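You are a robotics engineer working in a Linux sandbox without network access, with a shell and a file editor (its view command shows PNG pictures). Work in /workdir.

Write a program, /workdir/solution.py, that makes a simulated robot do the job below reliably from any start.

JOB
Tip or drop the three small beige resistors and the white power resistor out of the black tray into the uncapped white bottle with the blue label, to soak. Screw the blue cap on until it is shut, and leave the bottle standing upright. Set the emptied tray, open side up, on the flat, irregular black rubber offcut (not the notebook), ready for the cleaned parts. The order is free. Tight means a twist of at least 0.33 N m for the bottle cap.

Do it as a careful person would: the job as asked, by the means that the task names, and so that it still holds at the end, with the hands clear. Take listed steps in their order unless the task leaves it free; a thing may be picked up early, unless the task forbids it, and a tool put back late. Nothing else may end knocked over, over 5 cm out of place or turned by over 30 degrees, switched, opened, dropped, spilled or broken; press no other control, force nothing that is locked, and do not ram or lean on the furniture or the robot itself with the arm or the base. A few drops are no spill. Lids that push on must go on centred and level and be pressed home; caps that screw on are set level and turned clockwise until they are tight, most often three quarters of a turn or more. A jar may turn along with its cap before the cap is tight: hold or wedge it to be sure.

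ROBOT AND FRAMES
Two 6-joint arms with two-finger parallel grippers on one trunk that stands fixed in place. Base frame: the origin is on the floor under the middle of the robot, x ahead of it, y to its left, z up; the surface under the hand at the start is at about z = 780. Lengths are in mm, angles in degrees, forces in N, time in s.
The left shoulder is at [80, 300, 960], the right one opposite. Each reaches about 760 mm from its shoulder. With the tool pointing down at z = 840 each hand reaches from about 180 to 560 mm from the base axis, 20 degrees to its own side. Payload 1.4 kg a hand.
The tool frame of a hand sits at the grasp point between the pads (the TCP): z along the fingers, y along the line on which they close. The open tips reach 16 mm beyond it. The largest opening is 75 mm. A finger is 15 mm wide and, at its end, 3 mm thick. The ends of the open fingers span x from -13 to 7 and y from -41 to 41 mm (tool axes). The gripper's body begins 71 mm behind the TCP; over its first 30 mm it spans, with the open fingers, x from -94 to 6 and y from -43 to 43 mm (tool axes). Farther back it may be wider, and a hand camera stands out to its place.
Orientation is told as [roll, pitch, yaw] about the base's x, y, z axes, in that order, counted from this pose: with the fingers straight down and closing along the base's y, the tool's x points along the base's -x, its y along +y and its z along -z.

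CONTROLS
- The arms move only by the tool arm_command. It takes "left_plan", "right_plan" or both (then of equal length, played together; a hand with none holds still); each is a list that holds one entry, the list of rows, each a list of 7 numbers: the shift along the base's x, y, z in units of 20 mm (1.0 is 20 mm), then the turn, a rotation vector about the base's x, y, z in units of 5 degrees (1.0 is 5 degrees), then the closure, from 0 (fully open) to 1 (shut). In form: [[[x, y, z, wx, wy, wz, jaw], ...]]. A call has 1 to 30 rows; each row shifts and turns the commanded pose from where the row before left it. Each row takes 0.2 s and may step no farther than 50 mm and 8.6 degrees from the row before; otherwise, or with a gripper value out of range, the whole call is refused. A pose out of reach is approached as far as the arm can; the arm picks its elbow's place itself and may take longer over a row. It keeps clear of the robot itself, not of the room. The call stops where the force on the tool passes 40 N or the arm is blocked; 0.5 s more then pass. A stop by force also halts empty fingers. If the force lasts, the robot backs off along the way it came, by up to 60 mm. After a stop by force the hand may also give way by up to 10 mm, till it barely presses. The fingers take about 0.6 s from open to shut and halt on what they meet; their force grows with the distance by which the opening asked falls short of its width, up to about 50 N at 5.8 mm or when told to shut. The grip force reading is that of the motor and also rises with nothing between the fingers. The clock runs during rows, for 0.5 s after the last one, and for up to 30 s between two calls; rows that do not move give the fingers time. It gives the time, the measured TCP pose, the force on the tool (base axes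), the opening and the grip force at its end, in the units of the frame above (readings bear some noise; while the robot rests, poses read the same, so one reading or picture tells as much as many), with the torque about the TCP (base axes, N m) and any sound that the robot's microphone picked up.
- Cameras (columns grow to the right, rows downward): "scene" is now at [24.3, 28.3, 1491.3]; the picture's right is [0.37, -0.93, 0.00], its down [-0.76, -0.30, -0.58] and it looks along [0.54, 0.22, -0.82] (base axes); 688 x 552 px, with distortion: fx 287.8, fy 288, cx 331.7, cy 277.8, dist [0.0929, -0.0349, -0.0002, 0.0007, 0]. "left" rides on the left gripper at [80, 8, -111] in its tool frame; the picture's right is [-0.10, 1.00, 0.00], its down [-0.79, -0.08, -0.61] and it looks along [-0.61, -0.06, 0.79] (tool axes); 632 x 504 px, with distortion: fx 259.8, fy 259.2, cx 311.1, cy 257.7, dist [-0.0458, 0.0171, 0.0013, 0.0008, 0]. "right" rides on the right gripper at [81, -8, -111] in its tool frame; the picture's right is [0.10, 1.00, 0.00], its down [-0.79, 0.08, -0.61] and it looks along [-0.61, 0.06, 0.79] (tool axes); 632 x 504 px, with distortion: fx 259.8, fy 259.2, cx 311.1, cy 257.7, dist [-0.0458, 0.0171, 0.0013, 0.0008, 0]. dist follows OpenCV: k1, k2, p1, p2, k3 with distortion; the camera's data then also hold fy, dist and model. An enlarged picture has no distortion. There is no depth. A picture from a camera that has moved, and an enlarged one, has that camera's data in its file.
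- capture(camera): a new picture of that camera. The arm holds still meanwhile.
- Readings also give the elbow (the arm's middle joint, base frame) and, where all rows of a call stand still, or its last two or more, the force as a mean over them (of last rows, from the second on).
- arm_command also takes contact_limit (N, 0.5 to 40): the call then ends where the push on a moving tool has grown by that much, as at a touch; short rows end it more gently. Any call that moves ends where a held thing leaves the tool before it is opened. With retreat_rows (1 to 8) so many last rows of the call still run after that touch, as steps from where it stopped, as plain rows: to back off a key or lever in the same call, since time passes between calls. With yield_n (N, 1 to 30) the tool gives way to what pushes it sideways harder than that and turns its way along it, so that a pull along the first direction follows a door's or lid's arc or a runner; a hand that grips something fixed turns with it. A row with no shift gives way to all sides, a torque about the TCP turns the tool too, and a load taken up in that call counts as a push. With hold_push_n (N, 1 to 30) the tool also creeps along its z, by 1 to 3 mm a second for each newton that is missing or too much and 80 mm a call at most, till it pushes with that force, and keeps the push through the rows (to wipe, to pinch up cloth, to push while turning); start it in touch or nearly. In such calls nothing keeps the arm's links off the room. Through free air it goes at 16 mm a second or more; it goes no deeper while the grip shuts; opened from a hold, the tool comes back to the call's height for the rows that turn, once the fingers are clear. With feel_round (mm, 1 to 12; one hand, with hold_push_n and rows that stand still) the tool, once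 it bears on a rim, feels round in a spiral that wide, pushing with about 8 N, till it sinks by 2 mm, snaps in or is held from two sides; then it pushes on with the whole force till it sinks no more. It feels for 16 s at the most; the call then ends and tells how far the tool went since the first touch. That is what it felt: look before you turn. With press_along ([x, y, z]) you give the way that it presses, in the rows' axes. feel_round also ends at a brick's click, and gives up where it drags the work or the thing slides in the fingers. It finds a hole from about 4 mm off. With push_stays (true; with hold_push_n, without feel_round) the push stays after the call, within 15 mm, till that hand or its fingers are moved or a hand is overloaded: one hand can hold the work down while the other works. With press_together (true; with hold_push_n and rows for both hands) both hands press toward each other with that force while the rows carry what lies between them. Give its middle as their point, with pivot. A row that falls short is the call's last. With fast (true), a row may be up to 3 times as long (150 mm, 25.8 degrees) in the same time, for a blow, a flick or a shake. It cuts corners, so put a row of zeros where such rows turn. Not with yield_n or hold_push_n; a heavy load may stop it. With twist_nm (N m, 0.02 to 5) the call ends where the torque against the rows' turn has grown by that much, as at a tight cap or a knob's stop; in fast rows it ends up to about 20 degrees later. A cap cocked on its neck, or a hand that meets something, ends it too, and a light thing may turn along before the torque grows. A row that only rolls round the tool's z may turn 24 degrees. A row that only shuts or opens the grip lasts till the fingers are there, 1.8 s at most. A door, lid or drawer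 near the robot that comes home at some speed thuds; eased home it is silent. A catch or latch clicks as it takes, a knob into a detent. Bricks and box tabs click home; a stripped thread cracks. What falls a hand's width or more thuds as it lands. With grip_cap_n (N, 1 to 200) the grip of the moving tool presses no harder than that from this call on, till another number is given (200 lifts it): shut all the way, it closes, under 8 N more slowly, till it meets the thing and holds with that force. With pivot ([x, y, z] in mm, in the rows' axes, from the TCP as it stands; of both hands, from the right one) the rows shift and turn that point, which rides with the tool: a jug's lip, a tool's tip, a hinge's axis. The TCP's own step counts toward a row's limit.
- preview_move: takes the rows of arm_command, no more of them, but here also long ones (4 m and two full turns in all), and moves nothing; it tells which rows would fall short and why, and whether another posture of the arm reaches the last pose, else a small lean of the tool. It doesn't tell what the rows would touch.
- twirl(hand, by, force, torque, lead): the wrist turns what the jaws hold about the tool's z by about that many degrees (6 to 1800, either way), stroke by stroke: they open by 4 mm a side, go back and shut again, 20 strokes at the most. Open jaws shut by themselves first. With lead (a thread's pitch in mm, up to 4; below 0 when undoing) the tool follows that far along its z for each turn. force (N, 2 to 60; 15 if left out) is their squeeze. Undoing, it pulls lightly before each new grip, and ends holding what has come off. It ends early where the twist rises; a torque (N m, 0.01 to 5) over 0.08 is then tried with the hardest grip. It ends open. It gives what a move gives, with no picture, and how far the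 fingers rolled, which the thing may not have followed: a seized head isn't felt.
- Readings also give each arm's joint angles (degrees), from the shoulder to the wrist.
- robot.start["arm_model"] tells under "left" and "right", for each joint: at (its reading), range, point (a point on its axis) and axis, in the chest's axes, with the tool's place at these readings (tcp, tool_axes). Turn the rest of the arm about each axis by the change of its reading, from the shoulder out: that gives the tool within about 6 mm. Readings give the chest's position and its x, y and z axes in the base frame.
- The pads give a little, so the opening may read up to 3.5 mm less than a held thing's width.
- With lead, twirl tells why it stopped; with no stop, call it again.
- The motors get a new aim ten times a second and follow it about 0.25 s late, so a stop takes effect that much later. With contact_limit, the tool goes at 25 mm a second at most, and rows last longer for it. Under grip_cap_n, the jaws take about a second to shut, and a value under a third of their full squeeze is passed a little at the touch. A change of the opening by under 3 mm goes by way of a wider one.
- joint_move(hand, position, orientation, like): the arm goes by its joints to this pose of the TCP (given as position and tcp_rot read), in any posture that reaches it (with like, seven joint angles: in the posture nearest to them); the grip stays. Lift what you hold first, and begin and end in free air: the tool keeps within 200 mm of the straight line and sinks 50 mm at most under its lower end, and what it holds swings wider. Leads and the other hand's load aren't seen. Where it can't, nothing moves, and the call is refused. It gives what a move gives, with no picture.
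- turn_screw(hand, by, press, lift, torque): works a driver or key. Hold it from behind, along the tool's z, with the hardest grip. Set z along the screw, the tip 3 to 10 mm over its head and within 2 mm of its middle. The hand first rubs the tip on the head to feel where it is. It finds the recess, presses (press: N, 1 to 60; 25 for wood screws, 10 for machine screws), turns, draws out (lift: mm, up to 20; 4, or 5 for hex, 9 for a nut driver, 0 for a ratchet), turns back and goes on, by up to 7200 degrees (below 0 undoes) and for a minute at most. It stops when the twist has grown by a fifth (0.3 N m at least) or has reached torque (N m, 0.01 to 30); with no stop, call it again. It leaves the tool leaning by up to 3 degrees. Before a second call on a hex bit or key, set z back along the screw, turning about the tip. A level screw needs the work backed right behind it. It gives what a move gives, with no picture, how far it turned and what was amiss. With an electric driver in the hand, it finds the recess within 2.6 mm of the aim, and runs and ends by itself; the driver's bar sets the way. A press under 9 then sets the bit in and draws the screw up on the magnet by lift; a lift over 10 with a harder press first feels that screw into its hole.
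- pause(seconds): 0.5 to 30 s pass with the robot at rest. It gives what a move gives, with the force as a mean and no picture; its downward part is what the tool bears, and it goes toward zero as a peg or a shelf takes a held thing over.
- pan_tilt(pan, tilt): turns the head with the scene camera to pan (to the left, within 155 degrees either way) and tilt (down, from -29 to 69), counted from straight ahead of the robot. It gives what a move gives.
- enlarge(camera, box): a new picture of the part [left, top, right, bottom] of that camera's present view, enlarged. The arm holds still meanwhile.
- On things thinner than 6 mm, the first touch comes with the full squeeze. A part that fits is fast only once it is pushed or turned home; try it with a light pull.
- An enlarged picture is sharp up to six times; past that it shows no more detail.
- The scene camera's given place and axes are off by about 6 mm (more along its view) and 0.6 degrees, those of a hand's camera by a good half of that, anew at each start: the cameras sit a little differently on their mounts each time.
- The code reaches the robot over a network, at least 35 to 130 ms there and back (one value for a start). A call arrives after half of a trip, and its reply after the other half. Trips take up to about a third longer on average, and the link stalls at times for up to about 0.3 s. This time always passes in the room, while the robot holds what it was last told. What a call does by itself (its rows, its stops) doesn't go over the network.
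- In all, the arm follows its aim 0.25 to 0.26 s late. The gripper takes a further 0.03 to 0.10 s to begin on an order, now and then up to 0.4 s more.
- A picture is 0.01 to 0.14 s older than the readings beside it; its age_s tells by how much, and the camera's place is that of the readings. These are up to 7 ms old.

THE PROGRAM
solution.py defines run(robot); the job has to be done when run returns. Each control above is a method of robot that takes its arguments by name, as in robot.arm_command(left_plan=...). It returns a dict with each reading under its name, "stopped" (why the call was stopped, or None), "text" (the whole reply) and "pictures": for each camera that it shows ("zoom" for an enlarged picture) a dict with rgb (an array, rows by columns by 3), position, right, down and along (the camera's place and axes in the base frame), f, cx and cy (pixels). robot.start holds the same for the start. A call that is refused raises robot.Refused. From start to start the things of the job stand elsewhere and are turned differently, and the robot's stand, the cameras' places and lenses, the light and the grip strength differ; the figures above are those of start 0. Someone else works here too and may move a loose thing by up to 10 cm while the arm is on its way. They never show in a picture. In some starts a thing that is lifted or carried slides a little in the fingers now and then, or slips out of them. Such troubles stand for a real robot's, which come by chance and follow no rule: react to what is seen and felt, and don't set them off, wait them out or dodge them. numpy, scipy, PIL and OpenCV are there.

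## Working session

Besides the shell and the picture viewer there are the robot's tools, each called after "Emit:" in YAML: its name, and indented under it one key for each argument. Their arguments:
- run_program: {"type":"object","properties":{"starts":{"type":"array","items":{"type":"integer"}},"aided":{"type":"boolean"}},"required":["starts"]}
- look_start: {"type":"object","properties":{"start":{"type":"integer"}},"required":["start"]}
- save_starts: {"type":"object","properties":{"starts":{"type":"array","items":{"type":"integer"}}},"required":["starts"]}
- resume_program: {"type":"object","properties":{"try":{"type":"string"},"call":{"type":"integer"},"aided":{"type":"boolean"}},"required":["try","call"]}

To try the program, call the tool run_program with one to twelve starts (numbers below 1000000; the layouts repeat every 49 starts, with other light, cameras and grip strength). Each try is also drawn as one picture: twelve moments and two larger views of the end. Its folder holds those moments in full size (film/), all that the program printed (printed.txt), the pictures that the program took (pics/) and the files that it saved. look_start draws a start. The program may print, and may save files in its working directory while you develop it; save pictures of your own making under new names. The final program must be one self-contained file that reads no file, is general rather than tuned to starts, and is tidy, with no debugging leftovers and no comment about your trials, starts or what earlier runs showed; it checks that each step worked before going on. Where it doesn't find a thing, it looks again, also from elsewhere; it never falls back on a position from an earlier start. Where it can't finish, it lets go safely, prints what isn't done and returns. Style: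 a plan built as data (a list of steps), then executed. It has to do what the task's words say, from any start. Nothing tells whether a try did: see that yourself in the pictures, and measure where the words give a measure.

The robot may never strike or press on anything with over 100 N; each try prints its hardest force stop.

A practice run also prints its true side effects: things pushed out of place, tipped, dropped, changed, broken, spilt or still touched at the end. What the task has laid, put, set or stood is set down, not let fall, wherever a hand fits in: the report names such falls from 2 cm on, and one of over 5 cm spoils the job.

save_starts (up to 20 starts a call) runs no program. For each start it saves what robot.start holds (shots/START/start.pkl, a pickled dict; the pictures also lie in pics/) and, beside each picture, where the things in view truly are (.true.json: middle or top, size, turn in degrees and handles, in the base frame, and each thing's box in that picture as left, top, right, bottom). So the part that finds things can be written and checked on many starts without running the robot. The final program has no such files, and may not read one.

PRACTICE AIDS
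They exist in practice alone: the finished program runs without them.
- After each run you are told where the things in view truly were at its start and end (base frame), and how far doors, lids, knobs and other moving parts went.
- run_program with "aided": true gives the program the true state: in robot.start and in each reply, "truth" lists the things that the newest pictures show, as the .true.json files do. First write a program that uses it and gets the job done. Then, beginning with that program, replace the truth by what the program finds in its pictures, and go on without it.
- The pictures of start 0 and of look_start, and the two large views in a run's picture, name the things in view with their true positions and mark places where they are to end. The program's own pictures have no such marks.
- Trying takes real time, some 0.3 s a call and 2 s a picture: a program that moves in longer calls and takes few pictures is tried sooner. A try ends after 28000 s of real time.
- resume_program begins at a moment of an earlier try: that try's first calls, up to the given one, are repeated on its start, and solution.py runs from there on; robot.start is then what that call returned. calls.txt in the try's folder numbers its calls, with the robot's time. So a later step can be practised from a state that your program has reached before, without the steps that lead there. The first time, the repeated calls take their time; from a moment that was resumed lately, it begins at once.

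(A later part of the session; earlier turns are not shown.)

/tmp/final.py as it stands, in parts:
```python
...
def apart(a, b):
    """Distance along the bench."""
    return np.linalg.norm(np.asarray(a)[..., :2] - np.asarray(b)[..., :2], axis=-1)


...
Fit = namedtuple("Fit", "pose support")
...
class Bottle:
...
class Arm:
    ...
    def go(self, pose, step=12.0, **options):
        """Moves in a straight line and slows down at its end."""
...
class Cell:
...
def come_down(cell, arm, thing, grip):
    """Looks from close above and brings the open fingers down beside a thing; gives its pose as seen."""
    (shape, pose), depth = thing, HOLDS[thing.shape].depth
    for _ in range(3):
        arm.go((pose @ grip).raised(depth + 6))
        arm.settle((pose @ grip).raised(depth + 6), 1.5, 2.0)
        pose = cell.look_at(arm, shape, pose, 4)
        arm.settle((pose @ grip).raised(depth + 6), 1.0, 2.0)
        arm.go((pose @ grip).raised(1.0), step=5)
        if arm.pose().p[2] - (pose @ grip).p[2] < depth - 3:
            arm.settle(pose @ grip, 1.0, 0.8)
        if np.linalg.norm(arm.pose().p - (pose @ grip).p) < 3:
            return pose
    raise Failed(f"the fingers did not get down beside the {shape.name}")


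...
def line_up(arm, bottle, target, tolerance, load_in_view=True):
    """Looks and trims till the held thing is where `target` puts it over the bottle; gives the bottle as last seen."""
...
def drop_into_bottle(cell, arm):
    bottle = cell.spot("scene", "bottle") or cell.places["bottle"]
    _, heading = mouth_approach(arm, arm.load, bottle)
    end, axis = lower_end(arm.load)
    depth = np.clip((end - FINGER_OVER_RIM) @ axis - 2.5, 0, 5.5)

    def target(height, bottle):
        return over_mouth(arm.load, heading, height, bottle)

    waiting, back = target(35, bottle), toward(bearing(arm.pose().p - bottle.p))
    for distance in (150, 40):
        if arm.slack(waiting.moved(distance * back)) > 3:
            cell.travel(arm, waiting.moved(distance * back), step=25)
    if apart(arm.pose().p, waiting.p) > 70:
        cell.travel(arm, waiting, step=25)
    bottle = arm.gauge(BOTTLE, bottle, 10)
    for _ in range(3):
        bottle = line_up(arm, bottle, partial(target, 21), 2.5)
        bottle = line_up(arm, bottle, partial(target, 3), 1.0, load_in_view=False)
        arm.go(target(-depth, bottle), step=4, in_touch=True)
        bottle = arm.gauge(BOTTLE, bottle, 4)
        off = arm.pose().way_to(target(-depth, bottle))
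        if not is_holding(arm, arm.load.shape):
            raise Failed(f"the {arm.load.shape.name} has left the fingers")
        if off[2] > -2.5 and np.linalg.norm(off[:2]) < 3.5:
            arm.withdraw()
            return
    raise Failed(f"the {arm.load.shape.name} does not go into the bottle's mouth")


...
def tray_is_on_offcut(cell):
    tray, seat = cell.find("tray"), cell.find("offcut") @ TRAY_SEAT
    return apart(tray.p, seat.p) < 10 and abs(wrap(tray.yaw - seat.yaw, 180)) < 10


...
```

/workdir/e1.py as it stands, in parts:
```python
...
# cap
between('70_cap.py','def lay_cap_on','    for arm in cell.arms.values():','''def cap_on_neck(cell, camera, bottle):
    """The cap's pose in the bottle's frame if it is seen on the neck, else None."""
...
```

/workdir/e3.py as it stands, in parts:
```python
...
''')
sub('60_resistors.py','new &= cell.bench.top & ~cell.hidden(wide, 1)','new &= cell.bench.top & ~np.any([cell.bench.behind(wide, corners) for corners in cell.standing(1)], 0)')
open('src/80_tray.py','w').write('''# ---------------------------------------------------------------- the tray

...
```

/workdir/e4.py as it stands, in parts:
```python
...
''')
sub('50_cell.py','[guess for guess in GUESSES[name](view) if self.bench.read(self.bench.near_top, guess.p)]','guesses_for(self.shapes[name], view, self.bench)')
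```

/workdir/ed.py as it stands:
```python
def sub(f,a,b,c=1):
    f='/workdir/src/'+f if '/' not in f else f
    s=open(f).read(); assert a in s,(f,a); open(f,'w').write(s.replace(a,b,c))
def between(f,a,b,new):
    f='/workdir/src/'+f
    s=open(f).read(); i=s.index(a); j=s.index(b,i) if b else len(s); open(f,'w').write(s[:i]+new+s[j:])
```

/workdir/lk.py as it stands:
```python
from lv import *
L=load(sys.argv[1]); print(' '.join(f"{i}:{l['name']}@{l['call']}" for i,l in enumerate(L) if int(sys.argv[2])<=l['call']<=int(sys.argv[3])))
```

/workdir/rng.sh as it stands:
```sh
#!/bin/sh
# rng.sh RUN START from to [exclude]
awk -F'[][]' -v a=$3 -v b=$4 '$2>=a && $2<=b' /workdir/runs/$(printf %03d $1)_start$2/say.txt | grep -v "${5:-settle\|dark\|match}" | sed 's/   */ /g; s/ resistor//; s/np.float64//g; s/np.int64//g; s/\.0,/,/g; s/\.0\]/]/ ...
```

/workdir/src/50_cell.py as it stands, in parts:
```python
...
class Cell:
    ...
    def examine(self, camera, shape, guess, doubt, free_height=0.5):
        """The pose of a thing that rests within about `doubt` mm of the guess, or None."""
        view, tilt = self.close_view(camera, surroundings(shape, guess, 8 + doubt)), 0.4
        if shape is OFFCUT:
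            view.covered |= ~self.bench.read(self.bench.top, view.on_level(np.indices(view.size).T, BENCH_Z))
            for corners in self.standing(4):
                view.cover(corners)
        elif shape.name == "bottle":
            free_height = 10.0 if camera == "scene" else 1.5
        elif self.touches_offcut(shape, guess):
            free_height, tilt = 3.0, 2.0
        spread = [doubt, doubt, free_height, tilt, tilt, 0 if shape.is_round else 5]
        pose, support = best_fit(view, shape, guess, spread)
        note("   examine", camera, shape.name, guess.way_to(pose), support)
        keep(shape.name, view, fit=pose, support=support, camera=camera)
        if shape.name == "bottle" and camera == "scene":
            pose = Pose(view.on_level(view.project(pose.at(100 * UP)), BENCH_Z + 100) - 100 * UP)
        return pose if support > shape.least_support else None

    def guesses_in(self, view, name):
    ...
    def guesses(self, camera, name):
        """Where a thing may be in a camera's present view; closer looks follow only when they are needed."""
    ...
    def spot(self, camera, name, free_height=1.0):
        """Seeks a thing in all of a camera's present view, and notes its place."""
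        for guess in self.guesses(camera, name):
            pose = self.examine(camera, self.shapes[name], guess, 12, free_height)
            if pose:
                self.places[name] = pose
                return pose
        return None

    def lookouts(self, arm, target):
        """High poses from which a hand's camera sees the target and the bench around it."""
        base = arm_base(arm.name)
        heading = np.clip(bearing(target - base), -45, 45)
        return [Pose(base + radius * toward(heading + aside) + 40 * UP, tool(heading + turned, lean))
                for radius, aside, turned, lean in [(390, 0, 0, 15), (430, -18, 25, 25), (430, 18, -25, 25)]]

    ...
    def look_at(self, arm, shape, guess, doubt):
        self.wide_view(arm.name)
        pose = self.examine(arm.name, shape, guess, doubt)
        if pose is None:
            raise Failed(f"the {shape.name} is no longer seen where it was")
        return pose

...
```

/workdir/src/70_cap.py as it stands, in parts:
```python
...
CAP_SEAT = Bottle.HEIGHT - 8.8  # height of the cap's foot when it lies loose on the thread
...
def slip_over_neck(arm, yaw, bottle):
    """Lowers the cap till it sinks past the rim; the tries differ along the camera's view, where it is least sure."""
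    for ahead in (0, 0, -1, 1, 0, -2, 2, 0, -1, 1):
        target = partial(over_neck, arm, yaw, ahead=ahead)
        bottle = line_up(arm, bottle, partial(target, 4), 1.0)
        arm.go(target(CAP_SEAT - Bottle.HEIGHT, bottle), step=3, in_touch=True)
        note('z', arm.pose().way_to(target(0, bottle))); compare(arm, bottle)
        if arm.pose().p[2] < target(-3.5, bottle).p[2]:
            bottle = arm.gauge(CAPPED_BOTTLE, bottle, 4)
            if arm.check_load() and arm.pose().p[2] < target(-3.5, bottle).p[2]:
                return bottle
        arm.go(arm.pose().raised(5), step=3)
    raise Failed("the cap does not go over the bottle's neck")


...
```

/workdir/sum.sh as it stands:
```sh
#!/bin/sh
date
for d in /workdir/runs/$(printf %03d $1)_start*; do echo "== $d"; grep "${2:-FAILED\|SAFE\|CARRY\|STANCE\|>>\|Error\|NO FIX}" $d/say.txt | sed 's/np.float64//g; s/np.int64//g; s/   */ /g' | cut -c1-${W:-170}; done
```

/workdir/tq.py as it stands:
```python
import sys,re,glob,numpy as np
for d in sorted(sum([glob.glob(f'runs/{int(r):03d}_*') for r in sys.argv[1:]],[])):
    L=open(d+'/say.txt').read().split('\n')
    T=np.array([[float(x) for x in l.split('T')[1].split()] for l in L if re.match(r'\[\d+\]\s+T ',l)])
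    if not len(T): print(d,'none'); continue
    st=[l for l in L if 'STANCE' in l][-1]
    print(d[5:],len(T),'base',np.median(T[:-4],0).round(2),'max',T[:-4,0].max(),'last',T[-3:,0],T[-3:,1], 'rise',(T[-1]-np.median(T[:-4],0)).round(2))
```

Emit:
run_program:
  starts: [99,102,103,104,118,121,122,129,131,132,133,136]
  aided: true

```text
start 99: the program ran to its end; ended at 738 s after 566 calls; force stops 0; side effects: none; picture: runs/022_start99/film.png
truly, at the start (base frame, mm): small resistor middle [423.0, -436.0, 788.0], turned 70.0 degrees; alcohol bottle middle [584.0, 4.0, 852.0], turned -153.0 degrees; small resistor middle [400.0, -428.0, 788.0], turned 70.0 degrees; small resistor middle [353.0, -410.0, 788.0], turned 70.0 degrees; power resistor middle [376.0, -419.0, 789.0], turned 70.0 degrees; screw tray middle [381.0, -421.0, 788.0], turned 70.0 degrees; antistatic rubber offcut middle [420.0, -223.0, 781.0], turned -135.0 degrees; blackened fuse middle [191.0, -757.0, 783.0], turned -35.0 degrees; glass fuse middle [127.0, -834.0, 783.0], turned -65.0 degrees; circuit board middle [233.0, -856.0, 787.0], turned -141.0 degrees; lithium cell middle [418.0, -783.0, 794.0], turned -131.0 degrees; cell tray middle [410.0, -792.0, 788.0], turned -131.0 degrees; nine volt battery middle [453.0, -551.0, 804.0], turned -147.0 degrees; lithium cell middle [435.0, -764.0, 794.0], turned -131.0 degrees; cross screwdriver middle [595.0, -508.0, 795.0], turned -73.0 degrees
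truly, at the end (base frame, mm): alcohol bottle middle [563.0, -7.0, 852.0], turned -153.0 degrees; screw tray middle [419.0, -209.0, 793.0], turned 45.0 degrees; antistatic rubber offcut middle [420.0, -223.0, 781.0], turned -135.0 degrees
truly, parts that move: spray button slides from 0 (shut) to 6 (open) mm: -0 at the start, -0 to -0 on the way, -0 at the end
Trying to drop the resistors into the bottle: the small resistor is no longer seen where it was.
Done.

start 102: the program ran to its end; ended at 676 s after 473 calls; force stops 0; side effects: none; picture: runs/022_start102/film.png
truly, at the start (base frame, mm): small resistor middle [507.0, -113.0, 788.0], turned -144.0 degrees; alcohol bottle middle [431.0, 299.0, 852.0], turned 26.0 degrees; small resistor middle [522.0, -133.0, 788.0], turned -144.0 degrees; small resistor middle [552.0, -173.0, 788.0], turned -144.0 degrees; power resistor middle [537.0, -153.0, 789.0], turned -144.0 degrees; screw tray middle [534.0, -149.0, 788.0], turned -144.0 degrees; antistatic rubber offcut middle [455.0, 91.0, 781.0], turned -90.0 degrees; bottle cap middle [520.0, 260.0, 787.0], turned -90.0 degrees; empty antistatic bag middle [500.0, 77.0, 784.0], turned -52.0 degrees; blackened fuse middle [670.0, -400.0, 783.0], turned 10.0 degrees; marker pen middle [695.0, 223.0, 789.0], turned 28.0 degrees; nine volt battery middle [710.0, -117.0, 804.0], turned -102.0 degrees; notebook middle [770.0, 413.0, 786.0], turned -77.0 degrees; circuit board middle [770.0, -440.0, 787.0], turned -96.0 degrees; pliers middle [773.0, 131.0, 788.0], turned 18.0 degrees
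truly, at the end (base frame, mm): alcohol bottle middle [407.0, 274.0, 852.0], turned 26.0 degrees; screw tray middle [444.0, 103.0, 793.0], turned -90.0 degrees; antistatic rubber offcut middle [455.0, 91.0, 781.0], turned -90.0 degrees
truly, parts that move: spray button slides from 0 (shut) to 6 (open) mm: -0 at the start, -0 to -0 on the way, -0 at the end
Done.

start 103: the program ran to its end; ended at 600 s after 472 calls; force stops 0; side effects: none; picture: runs/022_start103/film.png
truly, at the start (base frame, mm): small resistor middle [547.0, -151.0, 788.0], turned 114.0 degrees; alcohol bottle middle [470.0, 182.0, 852.0], turned 115.0 degrees; small resistor middle [524.0, -162.0, 788.0], turned 114.0 degrees; small resistor middle [479.0, -182.0, 788.0], turned 114.0 degrees; power resistor middle [501.0, -172.0, 789.0], turned 114.0 degrees; screw tray middle [506.0, -170.0, 788.0], turned 114.0 degrees; antistatic rubber offcut middle [462.0, -12.0, 781.0], turned -90.0 degrees; bottle cap middle [570.0, 210.0, 787.0], turned -90.0 degrees; empty antistatic bag middle [507.0, -26.0, 784.0], turned -52.0 degrees; nine volt battery middle [717.0, -220.0, 804.0], turned -102.0 degrees; marker pen middle [702.0, 120.0, 789.0], turned 28.0 degrees; notebook middle [777.0, 310.0, 786.0], turned -77.0 degrees; cross screwdriver middle [787.0, -90.0, 795.0], turned -28.0 degrees
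truly, at the end (base frame, mm): alcohol bottle middle [472.0, 184.0, 852.0], turned 114.0 degrees; screw tray middle [452.0, -1.0, 794.0], turned 89.0 degrees; antistatic rubber offcut middle [462.0, -12.0, 781.0], turned -90.0 degrees
Done.

start 104: the program ran to its end; ended at 703 s after 510 calls; force stops 0; side effects: none; picture: runs/022_start104/film.png
truly, at the start (base frame, mm): small resistor middle [520.0, -132.0, 788.0], turned 178.0 degrees; alcohol bottle middle [276.0, 206.0, 852.0], turned -143.0 degrees; small resistor middle [519.0, -157.0, 788.0], turned 178.0 degrees; small resistor middle [517.0, -207.0, 788.0], turned 178.0 degrees; power resistor middle [518.0, -182.0, 789.0], turned 178.0 degrees; screw tray middle [518.0, -177.0, 788.0], turned 178.0 degrees; antistatic rubber offcut middle [355.0, 15.0, 781.0], turned -90.0 degrees; bottle cap middle [420.0, 110.0, 787.0], turned -90.0 degrees; nine volt battery middle [610.0, -193.0, 804.0], turned -102.0 degrees; marker pen middle [595.0, 147.0, 789.0], turned 28.0 degrees; notebook middle [670.0, 337.0, 786.0], turned -77.0 degrees; empty antistatic bag middle [400.0, 1.0, 784.0], turned -52.0 degrees; blackened fuse middle [570.0, -550.0, 783.0], turned 10.0 degrees; lithium cell middle [747.0, -383.0, 794.0], turned -86.0 degrees; cross screwdriver middle [680.0, -63.0, 795.0], turned -28.0 degrees; lithium cell middle [749.0, -408.0, 794.0], turned -86.0 degrees
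truly, at the end (base frame, mm): alcohol bottle middle [294.0, 184.0, 852.0], turned -144.0 degrees; screw tray middle [346.0, 25.0, 794.0], turned 90.0 degrees; antistatic rubber offcut middle [355.0, 15.0, 781.0], turned -90.0 degrees
truly, parts that move: spray button slides from 0 (shut) to 6 (open) mm: -0 at the start, -0 to -0 on the way, -0 at the end
Done.

start 118: the program ran to its end; ended at 585 s after 444 calls; force stops 0; side effects: none; picture: runs/022_start118/film.png
truly, at the start (base frame, mm): small resistor middle [176.0, -532.0, 788.0], turned -79.0 degrees; alcohol bottle middle [441.0, -82.0, 852.0], turned -123.0 degrees; small resistor middle [201.0, -527.0, 788.0], turned -79.0 degrees; small resistor middle [250.0, -517.0, 788.0], turned -79.0 degrees; power resistor middle [226.0, -522.0, 789.0], turned -79.0 degrees; screw tray middle [221.0, -523.0, 788.0], turned -79.0 degrees; antistatic rubber offcut middle [300.0, -343.0, 781.0], turned -135.0 degrees; nine volt battery middle [333.0, -671.0, 804.0], turned -147.0 degrees; blackened fuse middle [120.0, -827.0, 783.0], turned -35.0 degrees; lithium cell middle [364.0, -834.0, 794.0], turned -131.0 degrees; lithium cell middle [348.0, -853.0, 794.0], turned -131.0 degrees; cell tray middle [339.0, -863.0, 788.0], turned -131.0 degrees; cross screwdriver middle [474.0, -629.0, 795.0], turned -73.0 degrees; empty antistatic bag middle [321.0, -385.0, 784.0], turned -97.0 degrees; glass fuse middle [57.0, -905.0, 783.0], turned -65.0 degrees; pliers middle [553.0, -540.0, 788.0], turned -27.0 degrees
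truly, at the end (base frame, mm): small resistor middle [453.0, -73.0, 788.0], turned -29.0 degrees; alcohol bottle middle [442.0, -83.0, 852.0], turned -124.0 degrees; small resistor middle [450.0, -84.0, 788.0], turned -33.0 degrees; small resistor middle [453.0, -86.0, 797.0], turned -48.0 degrees; power resistor middle [438.0, -98.0, 814.0], turned -112.0 degrees; screw tray middle [301.0, -325.0, 793.0], turned -133.0 degrees; antistatic rubber offcut middle [300.0, -343.0, 781.0], turned -135.0 degrees
truly, parts that move: spray button slides from 0 (shut) to 6 (open) mm: -0 at the start, -0 to -0 on the way, -0 at the end
Done.

start 121: the program ran to its end; ended at 597 s after 446 calls; force stops 0; side effects: none; picture: runs/022_start121/film.png
truly, at the start (base frame, mm): small resistor middle [221.0, -418.0, 788.0], turned -165.0 degrees; alcohol bottle middle [419.0, -26.0, 852.0], turned 16.0 degrees; screw tray middle [232.0, -461.0, 788.0], turned -165.0 degrees; antistatic rubber offcut middle [303.0, -269.0, 781.0], turned -135.0 degrees; empty antistatic bag middle [325.0, -311.0, 784.0], turned -97.0 degrees; bottle cap middle [481.0, -184.0, 787.0], turned -135.0 degrees; marker pen middle [566.0, -346.0, 789.0], turned -17.0 degrees; pliers middle [557.0, -466.0, 788.0], turned -27.0 degrees; cross screwdriver middle [478.0, -554.0, 795.0], turned -73.0 degrees; notebook middle [754.0, -264.0, 786.0], turned -122.0 degrees
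truly, at the end (base frame, mm): small resistor middle [433.0, -23.0, 791.0], turned -65.0 degrees; alcohol bottle middle [417.0, -26.0, 852.0], turned 15.0 degrees; small resistor middle [418.0, -6.0, 788.0], turned -4.0 degrees; small resistor middle [409.0, -19.0, 788.0], turned 18.0 degrees; power resistor middle [410.0, -31.0, 809.0], turned 28.0 degrees; screw tray middle [305.0, -257.0, 794.0], turned -135.0 degrees; antistatic rubber offcut middle [303.0, -269.0, 781.0], turned -135.0 degrees; circuit board middle [163.0, -856.0, 787.0], turned -141.0 degrees
truly, parts that move: spray button slides from 0 (shut) to 6 (open) mm: -0 at the start, -0 to -0 on the way, -0 at the end
Done.

start 122: the program ran to its end; ended at 687 s after 508 calls; force stops 0; side effects: none; picture: runs/022_start122/film.png
truly, at the start (base frame, mm): small resistor middle [528.0, -112.0, 788.0], turned -52.0 degrees; alcohol bottle middle [441.0, 240.0, 852.0], turned 116.0 degrees; small resistor middle [547.0, -96.0, 788.0], turned -52.0 degrees; small resistor middle [587.0, -66.0, 788.0], turned -52.0 degrees; power resistor middle [567.0, -81.0, 789.0], turned -52.0 degrees; screw tray middle [563.0, -84.0, 788.0], turned -52.0 degrees; antistatic rubber offcut middle [455.0, 113.0, 781.0], turned -90.0 degrees; bottle cap middle [520.0, 210.0, 787.0], turned -90.0 degrees; empty antistatic bag middle [500.0, 99.0, 784.0], turned -52.0 degrees; nine volt battery middle [710.0, -95.0, 804.0], turned -102.0 degrees; marker pen middle [695.0, 245.0, 789.0], turned 28.0 degrees; circuit board middle [770.0, -490.0, 787.0], turned -96.0 degrees
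truly, at the end (base frame, mm): alcohol bottle middle [418.0, 253.0, 852.0], turned 116.0 degrees; screw tray middle [447.0, 128.0, 793.0], turned -90.0 degrees; antistatic rubber offcut middle [455.0, 113.0, 781.0], turned -90.0 degrees
truly, parts that move: spray button slides from 0 (shut) to 6 (open) mm: -0 at the start, -0 to -0 on the way, -0 at the end
Trying to drop the resistors into the bottle: the small resistor is no longer seen where it was.
Done.

start 129: the program ran to its end; ended at 835 s after 638 calls; force stops 0; side effects: none; picture: runs/022_start129/film.png
truly, at the start (base frame, mm): small resistor middle [591.0, -165.0, 788.0], turned 72.0 degrees; alcohol bottle middle [548.0, 302.0, 852.0], turned 33.0 degrees; small resistor middle [567.0, -157.0, 788.0], turned 72.0 degrees; small resistor middle [520.0, -142.0, 788.0], turned 72.0 degrees; power resistor middle [543.0, -149.0, 789.0], turned 72.0 degrees; screw tray middle [548.0, -151.0, 788.0], turned 72.0 degrees; antistatic rubber offcut middle [505.0, 53.0, 781.0], turned -90.0 degrees; bottle cap middle [570.0, 160.0, 787.0], turned -90.0 degrees; empty antistatic bag middle [550.0, 39.0, 784.0], turned -52.0 degrees; marker pen middle [745.0, 185.0, 789.0], turned 28.0 degrees; blackened fuse middle [720.0, -500.0, 783.0], turned 10.0 degrees; nine volt battery middle [760.0, -155.0, 804.0], turned -102.0 degrees; notebook middle [820.0, 375.0, 786.0], turned -77.0 degrees
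truly, at the end (base frame, mm): alcohol bottle middle [532.0, 290.0, 852.0], turned 26.0 degrees; screw tray middle [497.0, 60.0, 794.0], turned 90.0 degrees; antistatic rubber offcut middle [505.0, 53.0, 781.0], turned -90.0 degrees
truly, parts that move: spray button slides from 0 (shut) to 6 (open) mm: -0 at the start, -0 to -0 on the way, -0 at the end
Trying to set the tray on the rubber offcut: the tray is no longer seen where it was.
Done.

start 131: the program ran to its end; ended at 725 s after 551 calls; force stops 0; side effects: none; picture: runs/022_start131/film.png
truly, at the start (base frame, mm): small resistor middle [420.0, 32.0, 788.0], turned 150.0 degrees; alcohol bottle middle [481.0, 389.0, 852.0], turned -48.0 degrees; small resistor middle [407.0, 10.0, 788.0], turned 150.0 degrees; small resistor middle [382.0, -33.0, 788.0], turned 150.0 degrees; power resistor middle [394.0, -11.0, 789.0], turned 150.0 degrees; screw tray middle [397.0, -7.0, 788.0], turned 150.0 degrees; antistatic rubber offcut middle [455.0, 160.0, 781.0], turned -90.0 degrees; bottle cap middle [520.0, 260.0, 787.0], turned -90.0 degrees; empty antistatic bag middle [500.0, 146.0, 784.0], turned -52.0 degrees; blackened fuse middle [670.0, -400.0, 783.0], turned 10.0 degrees; marker pen middle [695.0, 292.0, 789.0], turned 28.0 degrees; pliers middle [773.0, 200.0, 788.0], turned 18.0 degrees; nine volt battery middle [710.0, -48.0, 804.0], turned -102.0 degrees; circuit board middle [770.0, -440.0, 787.0], turned -96.0 degrees; notebook middle [770.0, 482.0, 786.0], turned -77.0 degrees; cross screwdriver middle [780.0, 82.0, 795.0], turned -28.0 degrees
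truly, at the end (base frame, mm): alcohol bottle middle [467.0, 364.0, 852.0], turned -49.0 degrees; screw tray middle [444.0, 170.0, 793.0], turned 90.0 degrees; antistatic rubber offcut middle [455.0, 160.0, 781.0], turned -90.0 degrees
truly, parts that move: spray button slides from 0 (shut) to 6 (open) mm: -0 at the start, -0 to -0 on the way, -0 at the end
Done.

start 132: the program ran to its end; ended at 819 s after 610 calls; force stops 0; side effects: none; picture: runs/022_start132/film.png
truly, at the start (base frame, mm): small resistor middle [414.0, -163.0, 788.0], turned -41.0 degrees; alcohol bottle middle [540.0, 287.0, 852.0], turned 120.0 degrees; small resistor middle [431.0, -144.0, 788.0], turned -41.0 degrees; small resistor middle [464.0, -106.0, 788.0], turned -41.0 degrees; power resistor middle [447.0, -125.0, 789.0], turned -41.0 degrees; screw tray middle [444.0, -129.0, 788.0], turned -41.0 degrees; antistatic rubber offcut middle [455.0, 67.0, 781.0], turned -90.0 degrees; bottle cap middle [520.0, 210.0, 787.0], turned -90.0 degrees; empty antistatic bag middle [500.0, 53.0, 784.0], turned -52.0 degrees; marker pen middle [695.0, 199.0, 789.0], turned 28.0 degrees; nine volt battery middle [710.0, -141.0, 804.0], turned -102.0 degrees; notebook middle [770.0, 389.0, 786.0], turned -77.0 degrees; pliers middle [773.0, 107.0, 788.0], turned 18.0 degrees
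truly, at the end (base frame, mm): alcohol bottle middle [523.0, 286.0, 852.0], turned 120.0 degrees; screw tray middle [446.0, 79.0, 793.0], turned -90.0 degrees; antistatic rubber offcut middle [455.0, 68.0, 781.0], turned -90.0 degrees
truly, parts that move: spray button slides from 0 (shut) to 6 (open) mm: -0 at the start, -0 to -0 on the way, -0 at the end
Trying to drop the resistors into the bottle: the power resistor does not go into the bottle's mouth.
Done.

start 133: the program ran to its end; ended at 749 s after 560 calls; force stops 0; side effects: none; picture: runs/022_start133/film.png
truly, at the start (base frame, mm): small resistor middle [505.0, -141.0, 788.0], turned -165.0 degrees; alcohol bottle middle [382.0, 150.0, 852.0], turned 89.0 degrees; small resistor middle [512.0, -165.0, 788.0], turned -165.0 degrees; small resistor middle [525.0, -213.0, 788.0], turned -165.0 degrees; power resistor middle [518.0, -189.0, 789.0], turned -165.0 degrees; screw tray middle [517.0, -184.0, 788.0], turned -165.0 degrees; antistatic rubber offcut middle [405.0, 54.0, 781.0], turned -90.0 degrees; bottle cap middle [470.0, 210.0, 787.0], turned -90.0 degrees; empty antistatic bag middle [450.0, 40.0, 784.0], turned -52.0 degrees; marker pen middle [645.0, 186.0, 789.0], turned 28.0 degrees; nine volt battery middle [660.0, -154.0, 804.0], turned -102.0 degrees; notebook middle [720.0, 376.0, 786.0], turned -77.0 degrees; glass fuse middle [630.0, -550.0, 783.0], turned -20.0 degrees; pliers middle [723.0, 94.0, 788.0], turned 18.0 degrees; lithium cell middle [797.0, -283.0, 794.0], turned -86.0 degrees; lithium cell middle [799.0, -308.0, 794.0], turned -86.0 degrees
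truly, at the end (base frame, mm): alcohol bottle middle [373.0, 173.0, 852.0], turned 89.0 degrees; screw tray middle [395.0, 69.0, 793.0], turned -90.0 degrees; antistatic rubber offcut middle [405.0, 54.0, 781.0], turned -90.0 degrees
truly, parts that move: spray button slides from 0 (shut) to 6 (open) mm: -0 at the start, -0 to -0 on the way, -0 at the end
Done.

start 136: the program ran to its end; ended at 711 s after 492 calls; force stops 0; side effects: none; picture: runs/022_start136/film.png
truly, at the start (base frame, mm): small resistor middle [485.0, -200.0, 788.0], turned 161.0 degrees; alcohol bottle middle [386.0, 137.0, 852.0], turned -62.0 degrees; small resistor middle [477.0, -223.0, 788.0], turned 161.0 degrees; small resistor middle [460.0, -270.0, 788.0], turned 161.0 degrees; power resistor middle [468.0, -247.0, 789.0], turned 161.0 degrees; screw tray middle [470.0, -242.0, 788.0], turned 161.0 degrees; antistatic rubber offcut middle [405.0, -18.0, 781.0], turned -90.0 degrees; bottle cap middle [470.0, 160.0, 787.0], turned -90.0 degrees; nine volt battery middle [660.0, -226.0, 804.0], turned -102.0 degrees; empty antistatic bag middle [450.0, -32.0, 784.0], turned -52.0 degrees; marker pen middle [645.0, 114.0, 789.0], turned 28.0 degrees; notebook middle [720.0, 304.0, 786.0], turned -77.0 degrees; glass fuse middle [630.0, -600.0, 783.0], turned -20.0 degrees; cross screwdriver middle [730.0, -96.0, 795.0], turned -28.0 degrees; lithium cell middle [797.0, -333.0, 794.0], turned -86.0 degrees; circuit board middle [720.0, -540.0, 787.0], turned -96.0 degrees
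truly, at the end (base frame, mm): alcohol bottle middle [363.0, 137.0, 852.0], turned -62.0 degrees; screw tray middle [397.0, -3.0, 793.0], turned 89.0 degrees; antistatic rubber offcut middle [405.0, -18.0, 781.0], turned -90.0 degrees
truly, parts that move: spray button slides from 0 (shut) to 6 (open) mm: -0 at the start, -0 to -0 on the way, -0 at the end
Done.
```

```bash
cd /workdir && W=110 ./sum.sh 22 'FAILED\|SAFE\|AGAIN\|>>\|NO FIX\| z ' | grep -v "^==" | tr '\n' '|' | cut -c1-1500; echo; python tq.py 22 | cut -c1-110; n=$(grep FAILED runs/022_start132/say.txt | head -1 | sed 's/\[\([0-9]*\)\].*/\1/'); W=120 ./rng.sh 22 132 $((n-62)) $n 'settle\|match\|route\|fix\|gauge\| off \[' | tail -32; n=$(grep FAILED runs/022_start129/say.txt | head -1 | sed 's/\[\([0-9]*\)\].*/\1/'); W=150 ./rng.sh 22 129 $((n-12)) $((n+32)) 'settle\|match\|route\|fix\| go \|dark\|found\|offcut\|bottle'; python lk.py 22.129 $((n-6)) $n
```

```text
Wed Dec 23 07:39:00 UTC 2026|[320] z [-0.8 0.3 9.7 0. -0.1 0.3]|[322] z [0.6 0.6 6.8 0.1 0. 0.1]|[330] z [ 0.1 0.1 9.6 -0. -0.1 -0.1]|[292] z [-0.1 0.4 9.3 0.3 0. 0.1]|[293] z [-0.7 -0. 9.9 0.1 0.2 0.2]|[248] FAILED the small resistor is no longer seen where it was|[350] z [-0.4 -0. 7.9 0.2 0.2 -0.1]|[389] z [0.2 0.1 5.8 0.1 0.2 0.2]|[556] FAILED the tray is no longer seen where it was|[357] z [-0.1 -0.4 10.2 0.3 -0.3 -0. ]|[173] FAILED the power resistor does not go into the bottle's mouth|[433] z [-0.3 0.3 5.3 0.1 0.1 0.1]|[129] AGAIN [-2.8 -0. -6.8 -0.4 0.6 0.1]|[376] z [-0.3 -0.4 8. 0. -0.1 -0. ]|[342] z [-1.3 0.5 8.8 -0. 0.1 -0.3]|[210] FAILED the small resistor is no longer seen where it was|[375] z [ 0.5 -0.6 6.5 -0.1 0.2 0. ]|

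022_start102 39 base [ 0.08 -0.04] max 0.16 last [0.46 0.64 0.7 ] [-0.32 -0.38 -0.44] rise [ 0.62 -0.4 ]
022_start103 38 base [ 0.1  -0.06] max 0.17 last [0.36 0.49 0.69] [-0.16 -0.31 -0.51] rise [ 0.59 -0.46]
022_start104 39 base [ 0.1  -0.07] max 0.16 last [0.37 0.6  0.7 ] [-0.28 -0.45 -0.49] rise [ 0.6  -0.42]
022_start118 39 base [ 0.11 -0.02] max 0.18 last [0.48 0.56 0.54] [-0.29 -0.44 -0.56] rise [ 0.43 -0.54]
022_start121 39 base [ 0.1  -0.03] max 0.19 last [0.47 0.59 0.69] [-0.34 -0.47 -0.53] rise [ 0.59 -0.5 ]
022_start122 38 base [ 0.11 -0.06] max 0.17 last [0.26 0.49 0.63] [-0.14 -0.28 -0.44] rise [ 0.52 -0.38]
022_start129 40 base [ 0.11 -0.04] max 0.36 last [0.6  0.6  1.16] [-0.41 -0.4  -0.94] rise [ 1.05 -0.9 ]
022_start131 39 base [ 0.1  -0.05] max 0.19 last [0.48 0.57 0.67] [-0.33 -0.46 -0.52] rise [ 0.57 -0.47]
022_start132 39 base [ 0.11 -0.04] max 0.2 last [0.51 0.64 0.69] [-0.29 -0.42 -0.48] rise [ 0.58 -0.44]
022_start133 38 base [ 0.1  -0.06] max 0.16 last [0.34 0.44 0.64] [-0.17 -0.33 -0.46] rise [ 0.54 -0.4 ]
022_start136 39 base [ 0.1  -0.03] max 0.18 last [0.42 0.59 0.65] [-0.28 -0.44 -0.53] rise [ 0.55 -0.5 ]
022_start99 39 base [ 0.1  -0.02] max 0.14 last [0.44 0.56 0.66] [-0.26 -0.33 -0.49] rise [ 0.56 -0.47]
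[118] gripped power 9.2 36.5 [-0.4 0.2 0.7 -0.2 -0. 0.2]
[119] go [ 0.5 0.7 4. 0.4 -0.2 -0.1]
[120] in hand 9.2 [-1.3 -0.3 11.3] [ 0.3 -0.3 -1. 0.1 0.8 -0.1] 0.93
[122] examine scene bottle [-6.3 -5.9 11.5 0.6 0.1 0. ] 0.87
[127] go [-0.9 0.4 -0.4 -0.2 0.1 0. ]
[130] in hand 9.0 [-0.9 -0.1 12.4] [ 0.4 0.2 1.1 -0.1 -0.1 0. ] 0.84
[130] COMPARE power true [-1.7 -1. 45. ] true-seen [-0.2 0.9 0.2] 91 0
[131] go [-0.2 0.1 0.1 0.1 0. -0.2]
[133] COMPARE power true [ 0. 0. 27.] true-seen [-0.2 0.4 -0. ] 90 0
[134] go [-0.6 -0.3 -3.3 0.1 0.2 -0.2]
[136] off in [-0.3 -0.5 -3.1 0.3 0.1 -0.1] 9.0 5.5
[136] COMPARE power true [ 0. 0. 21.] true-seen [-0.4 0.3 -0.5] 90 0
[137] go [ 0.2 -0. 5.8 0.4 -0.2 0.1]
[141] in hand 9.0 [-0.4 -0.2 11.3] [ 0.6 -0.2 -1. 0.1 1. 0. ] 0.87
[141] COMPARE power true [-0.5 0.9 42. ] true-seen [0.8 0.8 0.7] 90 0
[147] in hand 9.0 [-0.9 -0.1 12.3] [-0.5 0.1 0.9 -0.1 -0.9 -0. ] 0.93
[147] COMPARE power true [-0.5 0.9 48. ] true-seen [-0.9 0.9 0.3] 91 0
[148] go [-1.5 -0.5 -5.7 -0.4 0.3 0.1]
[151] COMPARE power true [-1. 1.7 28. ] true-seen [-0.7 0.6 -0.5] 91 0
[158] COMPARE power true [-0.5 0.9 28. ] true-seen [-0.2 0.5 0.2] 91 0
[159] go [ 1. -1. -3.5 -0.2 0. 0.2]
[161] off in [ 0.5 -0.6 -3.7 -0.2 0. 0.2] 9.0 5.5
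[161] COMPARE power true [-0.5 0.9 22. ] true-seen [-0.6 0.5 -0.2] 91 0
[162] go [ 0.7 0.3 5.8 0.2 -0.3 -0.1]
[166] in hand 9.0 [-0.9 -0.1 12.2] [ 0. 0. -0. 0. -0. 0.] 0.91
[166] COMPARE power true [-1. 1.7 43. ] true-seen [-0.1 0.8 0.2] 91 0
[167] go [ 0.9 -0.7 -7.1 -0.3 0.3 0. ]
[170] COMPARE power true [ 0. 0. 28.] true-seen [-0.1 1.1 -0.3] 91 0
[171] go [-0.9 0.1 -3.4 -0. 0.1 0.3]
[173] off in [-1.3 0.1 -3.1 0.1 0.1 0.2] 9.0 5.5
[173] COMPARE power true [ 0.5 -0.9 21. ] true-seen [ 0. 0.6 -0.6] 91 0
[173] FAILED the power does not go into the bottle's mouth
[544] CARRY tray left <[-5.8 39.5 22.8] x[-0.97, 0, -0.26] z[0.26, 0, -0.97]> <[496.6 70.7 783.3] x[1, -0, 0] z[0, 0, 1]>
[550] examine left tray [-2.9 1. 4.5 0.9 0.1 -0.8] 0.66
[556] examine left tray [-1. 0.1 0.1 0.6 -0.1 -0.1] 0.62
[556] FAILED the tray is no longer seen where it was
[562] examine scene tray [-18.4 1.4 3.6 -0.8 -1.4 -0.1] 0.65
[564] SEAT <[10. 1.7 0.2] x[1, 0, 0.02] z[-0.02, 0.02, 1]>
[566] CARRY tray left <[-29.8 -39.5 22.8] x[-0.97, 0, -0.26] z[0.26, 0, -0.97]> <[496.6 70.7 783.3] x[1, -0, 0] z[0, 0, 1]>
[572] examine left tray [-8.2 -0. 1.8 -0.6 -0.3 -0.4] 0.72
[577] examine left tray [ 0. 0.2 0.2 -0.7 -0.1 -0.2] 0.77
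[584] gripped tray 1.9 58.1 [ 0.6 -0.6 0.5 -0.2 -0.6 0. ]
[586] TRUTH [('screw t', [497, 62, 810], 89, 3)]
[587] in hand 1.9 [-24.8 39.4 29.9] [-1. -0.1 0.6 -0. 0.1 0.1] 0.81
211:tray@550 212:wide@555 213:tray@556
```

```bash
cd /workdir && python - <<'E'
from ed import *
sub('60_resistors.py','''    for _ in range(3):
        bottle = line_up(arm, bottle, partial(target, 21)''','''    for overshoot in (0, 1.5, 3):
        bottle = line_up(arm, bottle, partial(target, 21)''')
sub('60_resistors.py','arm.go(target(-depth, bottle), step=4','arm.go(target(-depth - overshoot, bottle), step=4')
sub('60_resistors.py','if off[2] > -2.5 and','if off[2] > min(-2.5, 2 - depth) and')
sub('70_cap.py','''    for ahead in (0, 0, -1, 1, 0, -2, 2, 0, -1, 1):
''','''    for ahead, overshoot in zip((0, 0, -1, 1, 0, -2, 2, 0, -1, 1), np.linspace(0, 3, 10)):
''')
sub('70_cap.py','target(CAP_SEAT - Bottle.HEIGHT, bottle)','target(CAP_SEAT - Bottle.HEIGHT - overshoot, bottle)')
sub('80_tray.py','apart(tray.p, seat.p) < 10','apart(tray.p, seat.p) < 13')
sub('50_cell.py','"""The pose of a thing that rests within about `doubt` mm of the guess, or None."""','"""Takes a close look and fits a thing that rests within about `doubt` mm of the guess."""')
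sub('50_cell.py','        return pose if support > shape.least_support else None\n','        return Fit(pose, support)\n')
between('50_cell.py','''        for guess in self.guesses(camera, name):''','    def lookouts','''        shape = self.shapes[name]
        best = Fit(None, shape.least_support)
        for guess in self.guesses(camera, name):
            best = max(best, self.examine(camera, shape, guess, 12, free_height), key=lambda fit: fit.support)
            if best.support > shape.least_support + 0.1:
                break
        if best.pose:
            self.places[name] = best.pose
        return best.pose

''')
sub('50_cell.py','''        pose = self.examine(arm.name, shape, guess, doubt)
        if pose is None:
''','''        pose, support = self.examine(arm.name, shape, guess, doubt)
        if support < shape.least_support:
''')
E
grep -n "examine(" src/[1-9]*.py; python strip.py /tmp/final.py; python lint.py /tmp/final.py; ./b.sh; python -c "import solution"; W=150 ./rng.sh 22 129 530 544 'settle\|match\|route\|fix\| go \|dark\|found\|offcut\|bottle'
```

```text
src/50_cell.py:123:    def examine(self, camera, shape, guess, doubt, free_height=0.5):
src/50_cell.py:166:            best = max(best, self.examine(camera, shape, guess, 12, free_height), key=lambda fit: fit.support)
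src/50_cell.py:201:        pose, support = self.examine(arm.name, shape, guess, doubt)
2054 lines; longest 120 ; over 120: 0
unused def run 2035
unused local edges eye 610
undefined set()
[531] in hand 1.9 [-21.5 39.5 29. ] [ 0.4 -0.3 -0.3 -0.1 0. -0.1] 0.86
[531] TRUTH [('screw t', [497, 60, 807], 90, 0)]
[536] TRUTH [('screw t', [497, 64, 794], 89, 3), ('empty a', [550, 39, 784], -52, 0)]
[540] examine scene tray [-18.6 1.4 3.5 -0.8 -1.1 -0. ] 0.64
[542] SEAT <[9.9 1.7 0.2] x[1, 0, 0.01] z[-0.01, 0.02, 1]>
[544] CARRY tray left <[-5.8 39.5 22.8] x[-0.97, 0, -0.26] z[0.26, 0, -0.97]> <[496.6 70.7 783.3] x[1, -0, 0] z[0, 0, 1]>
```

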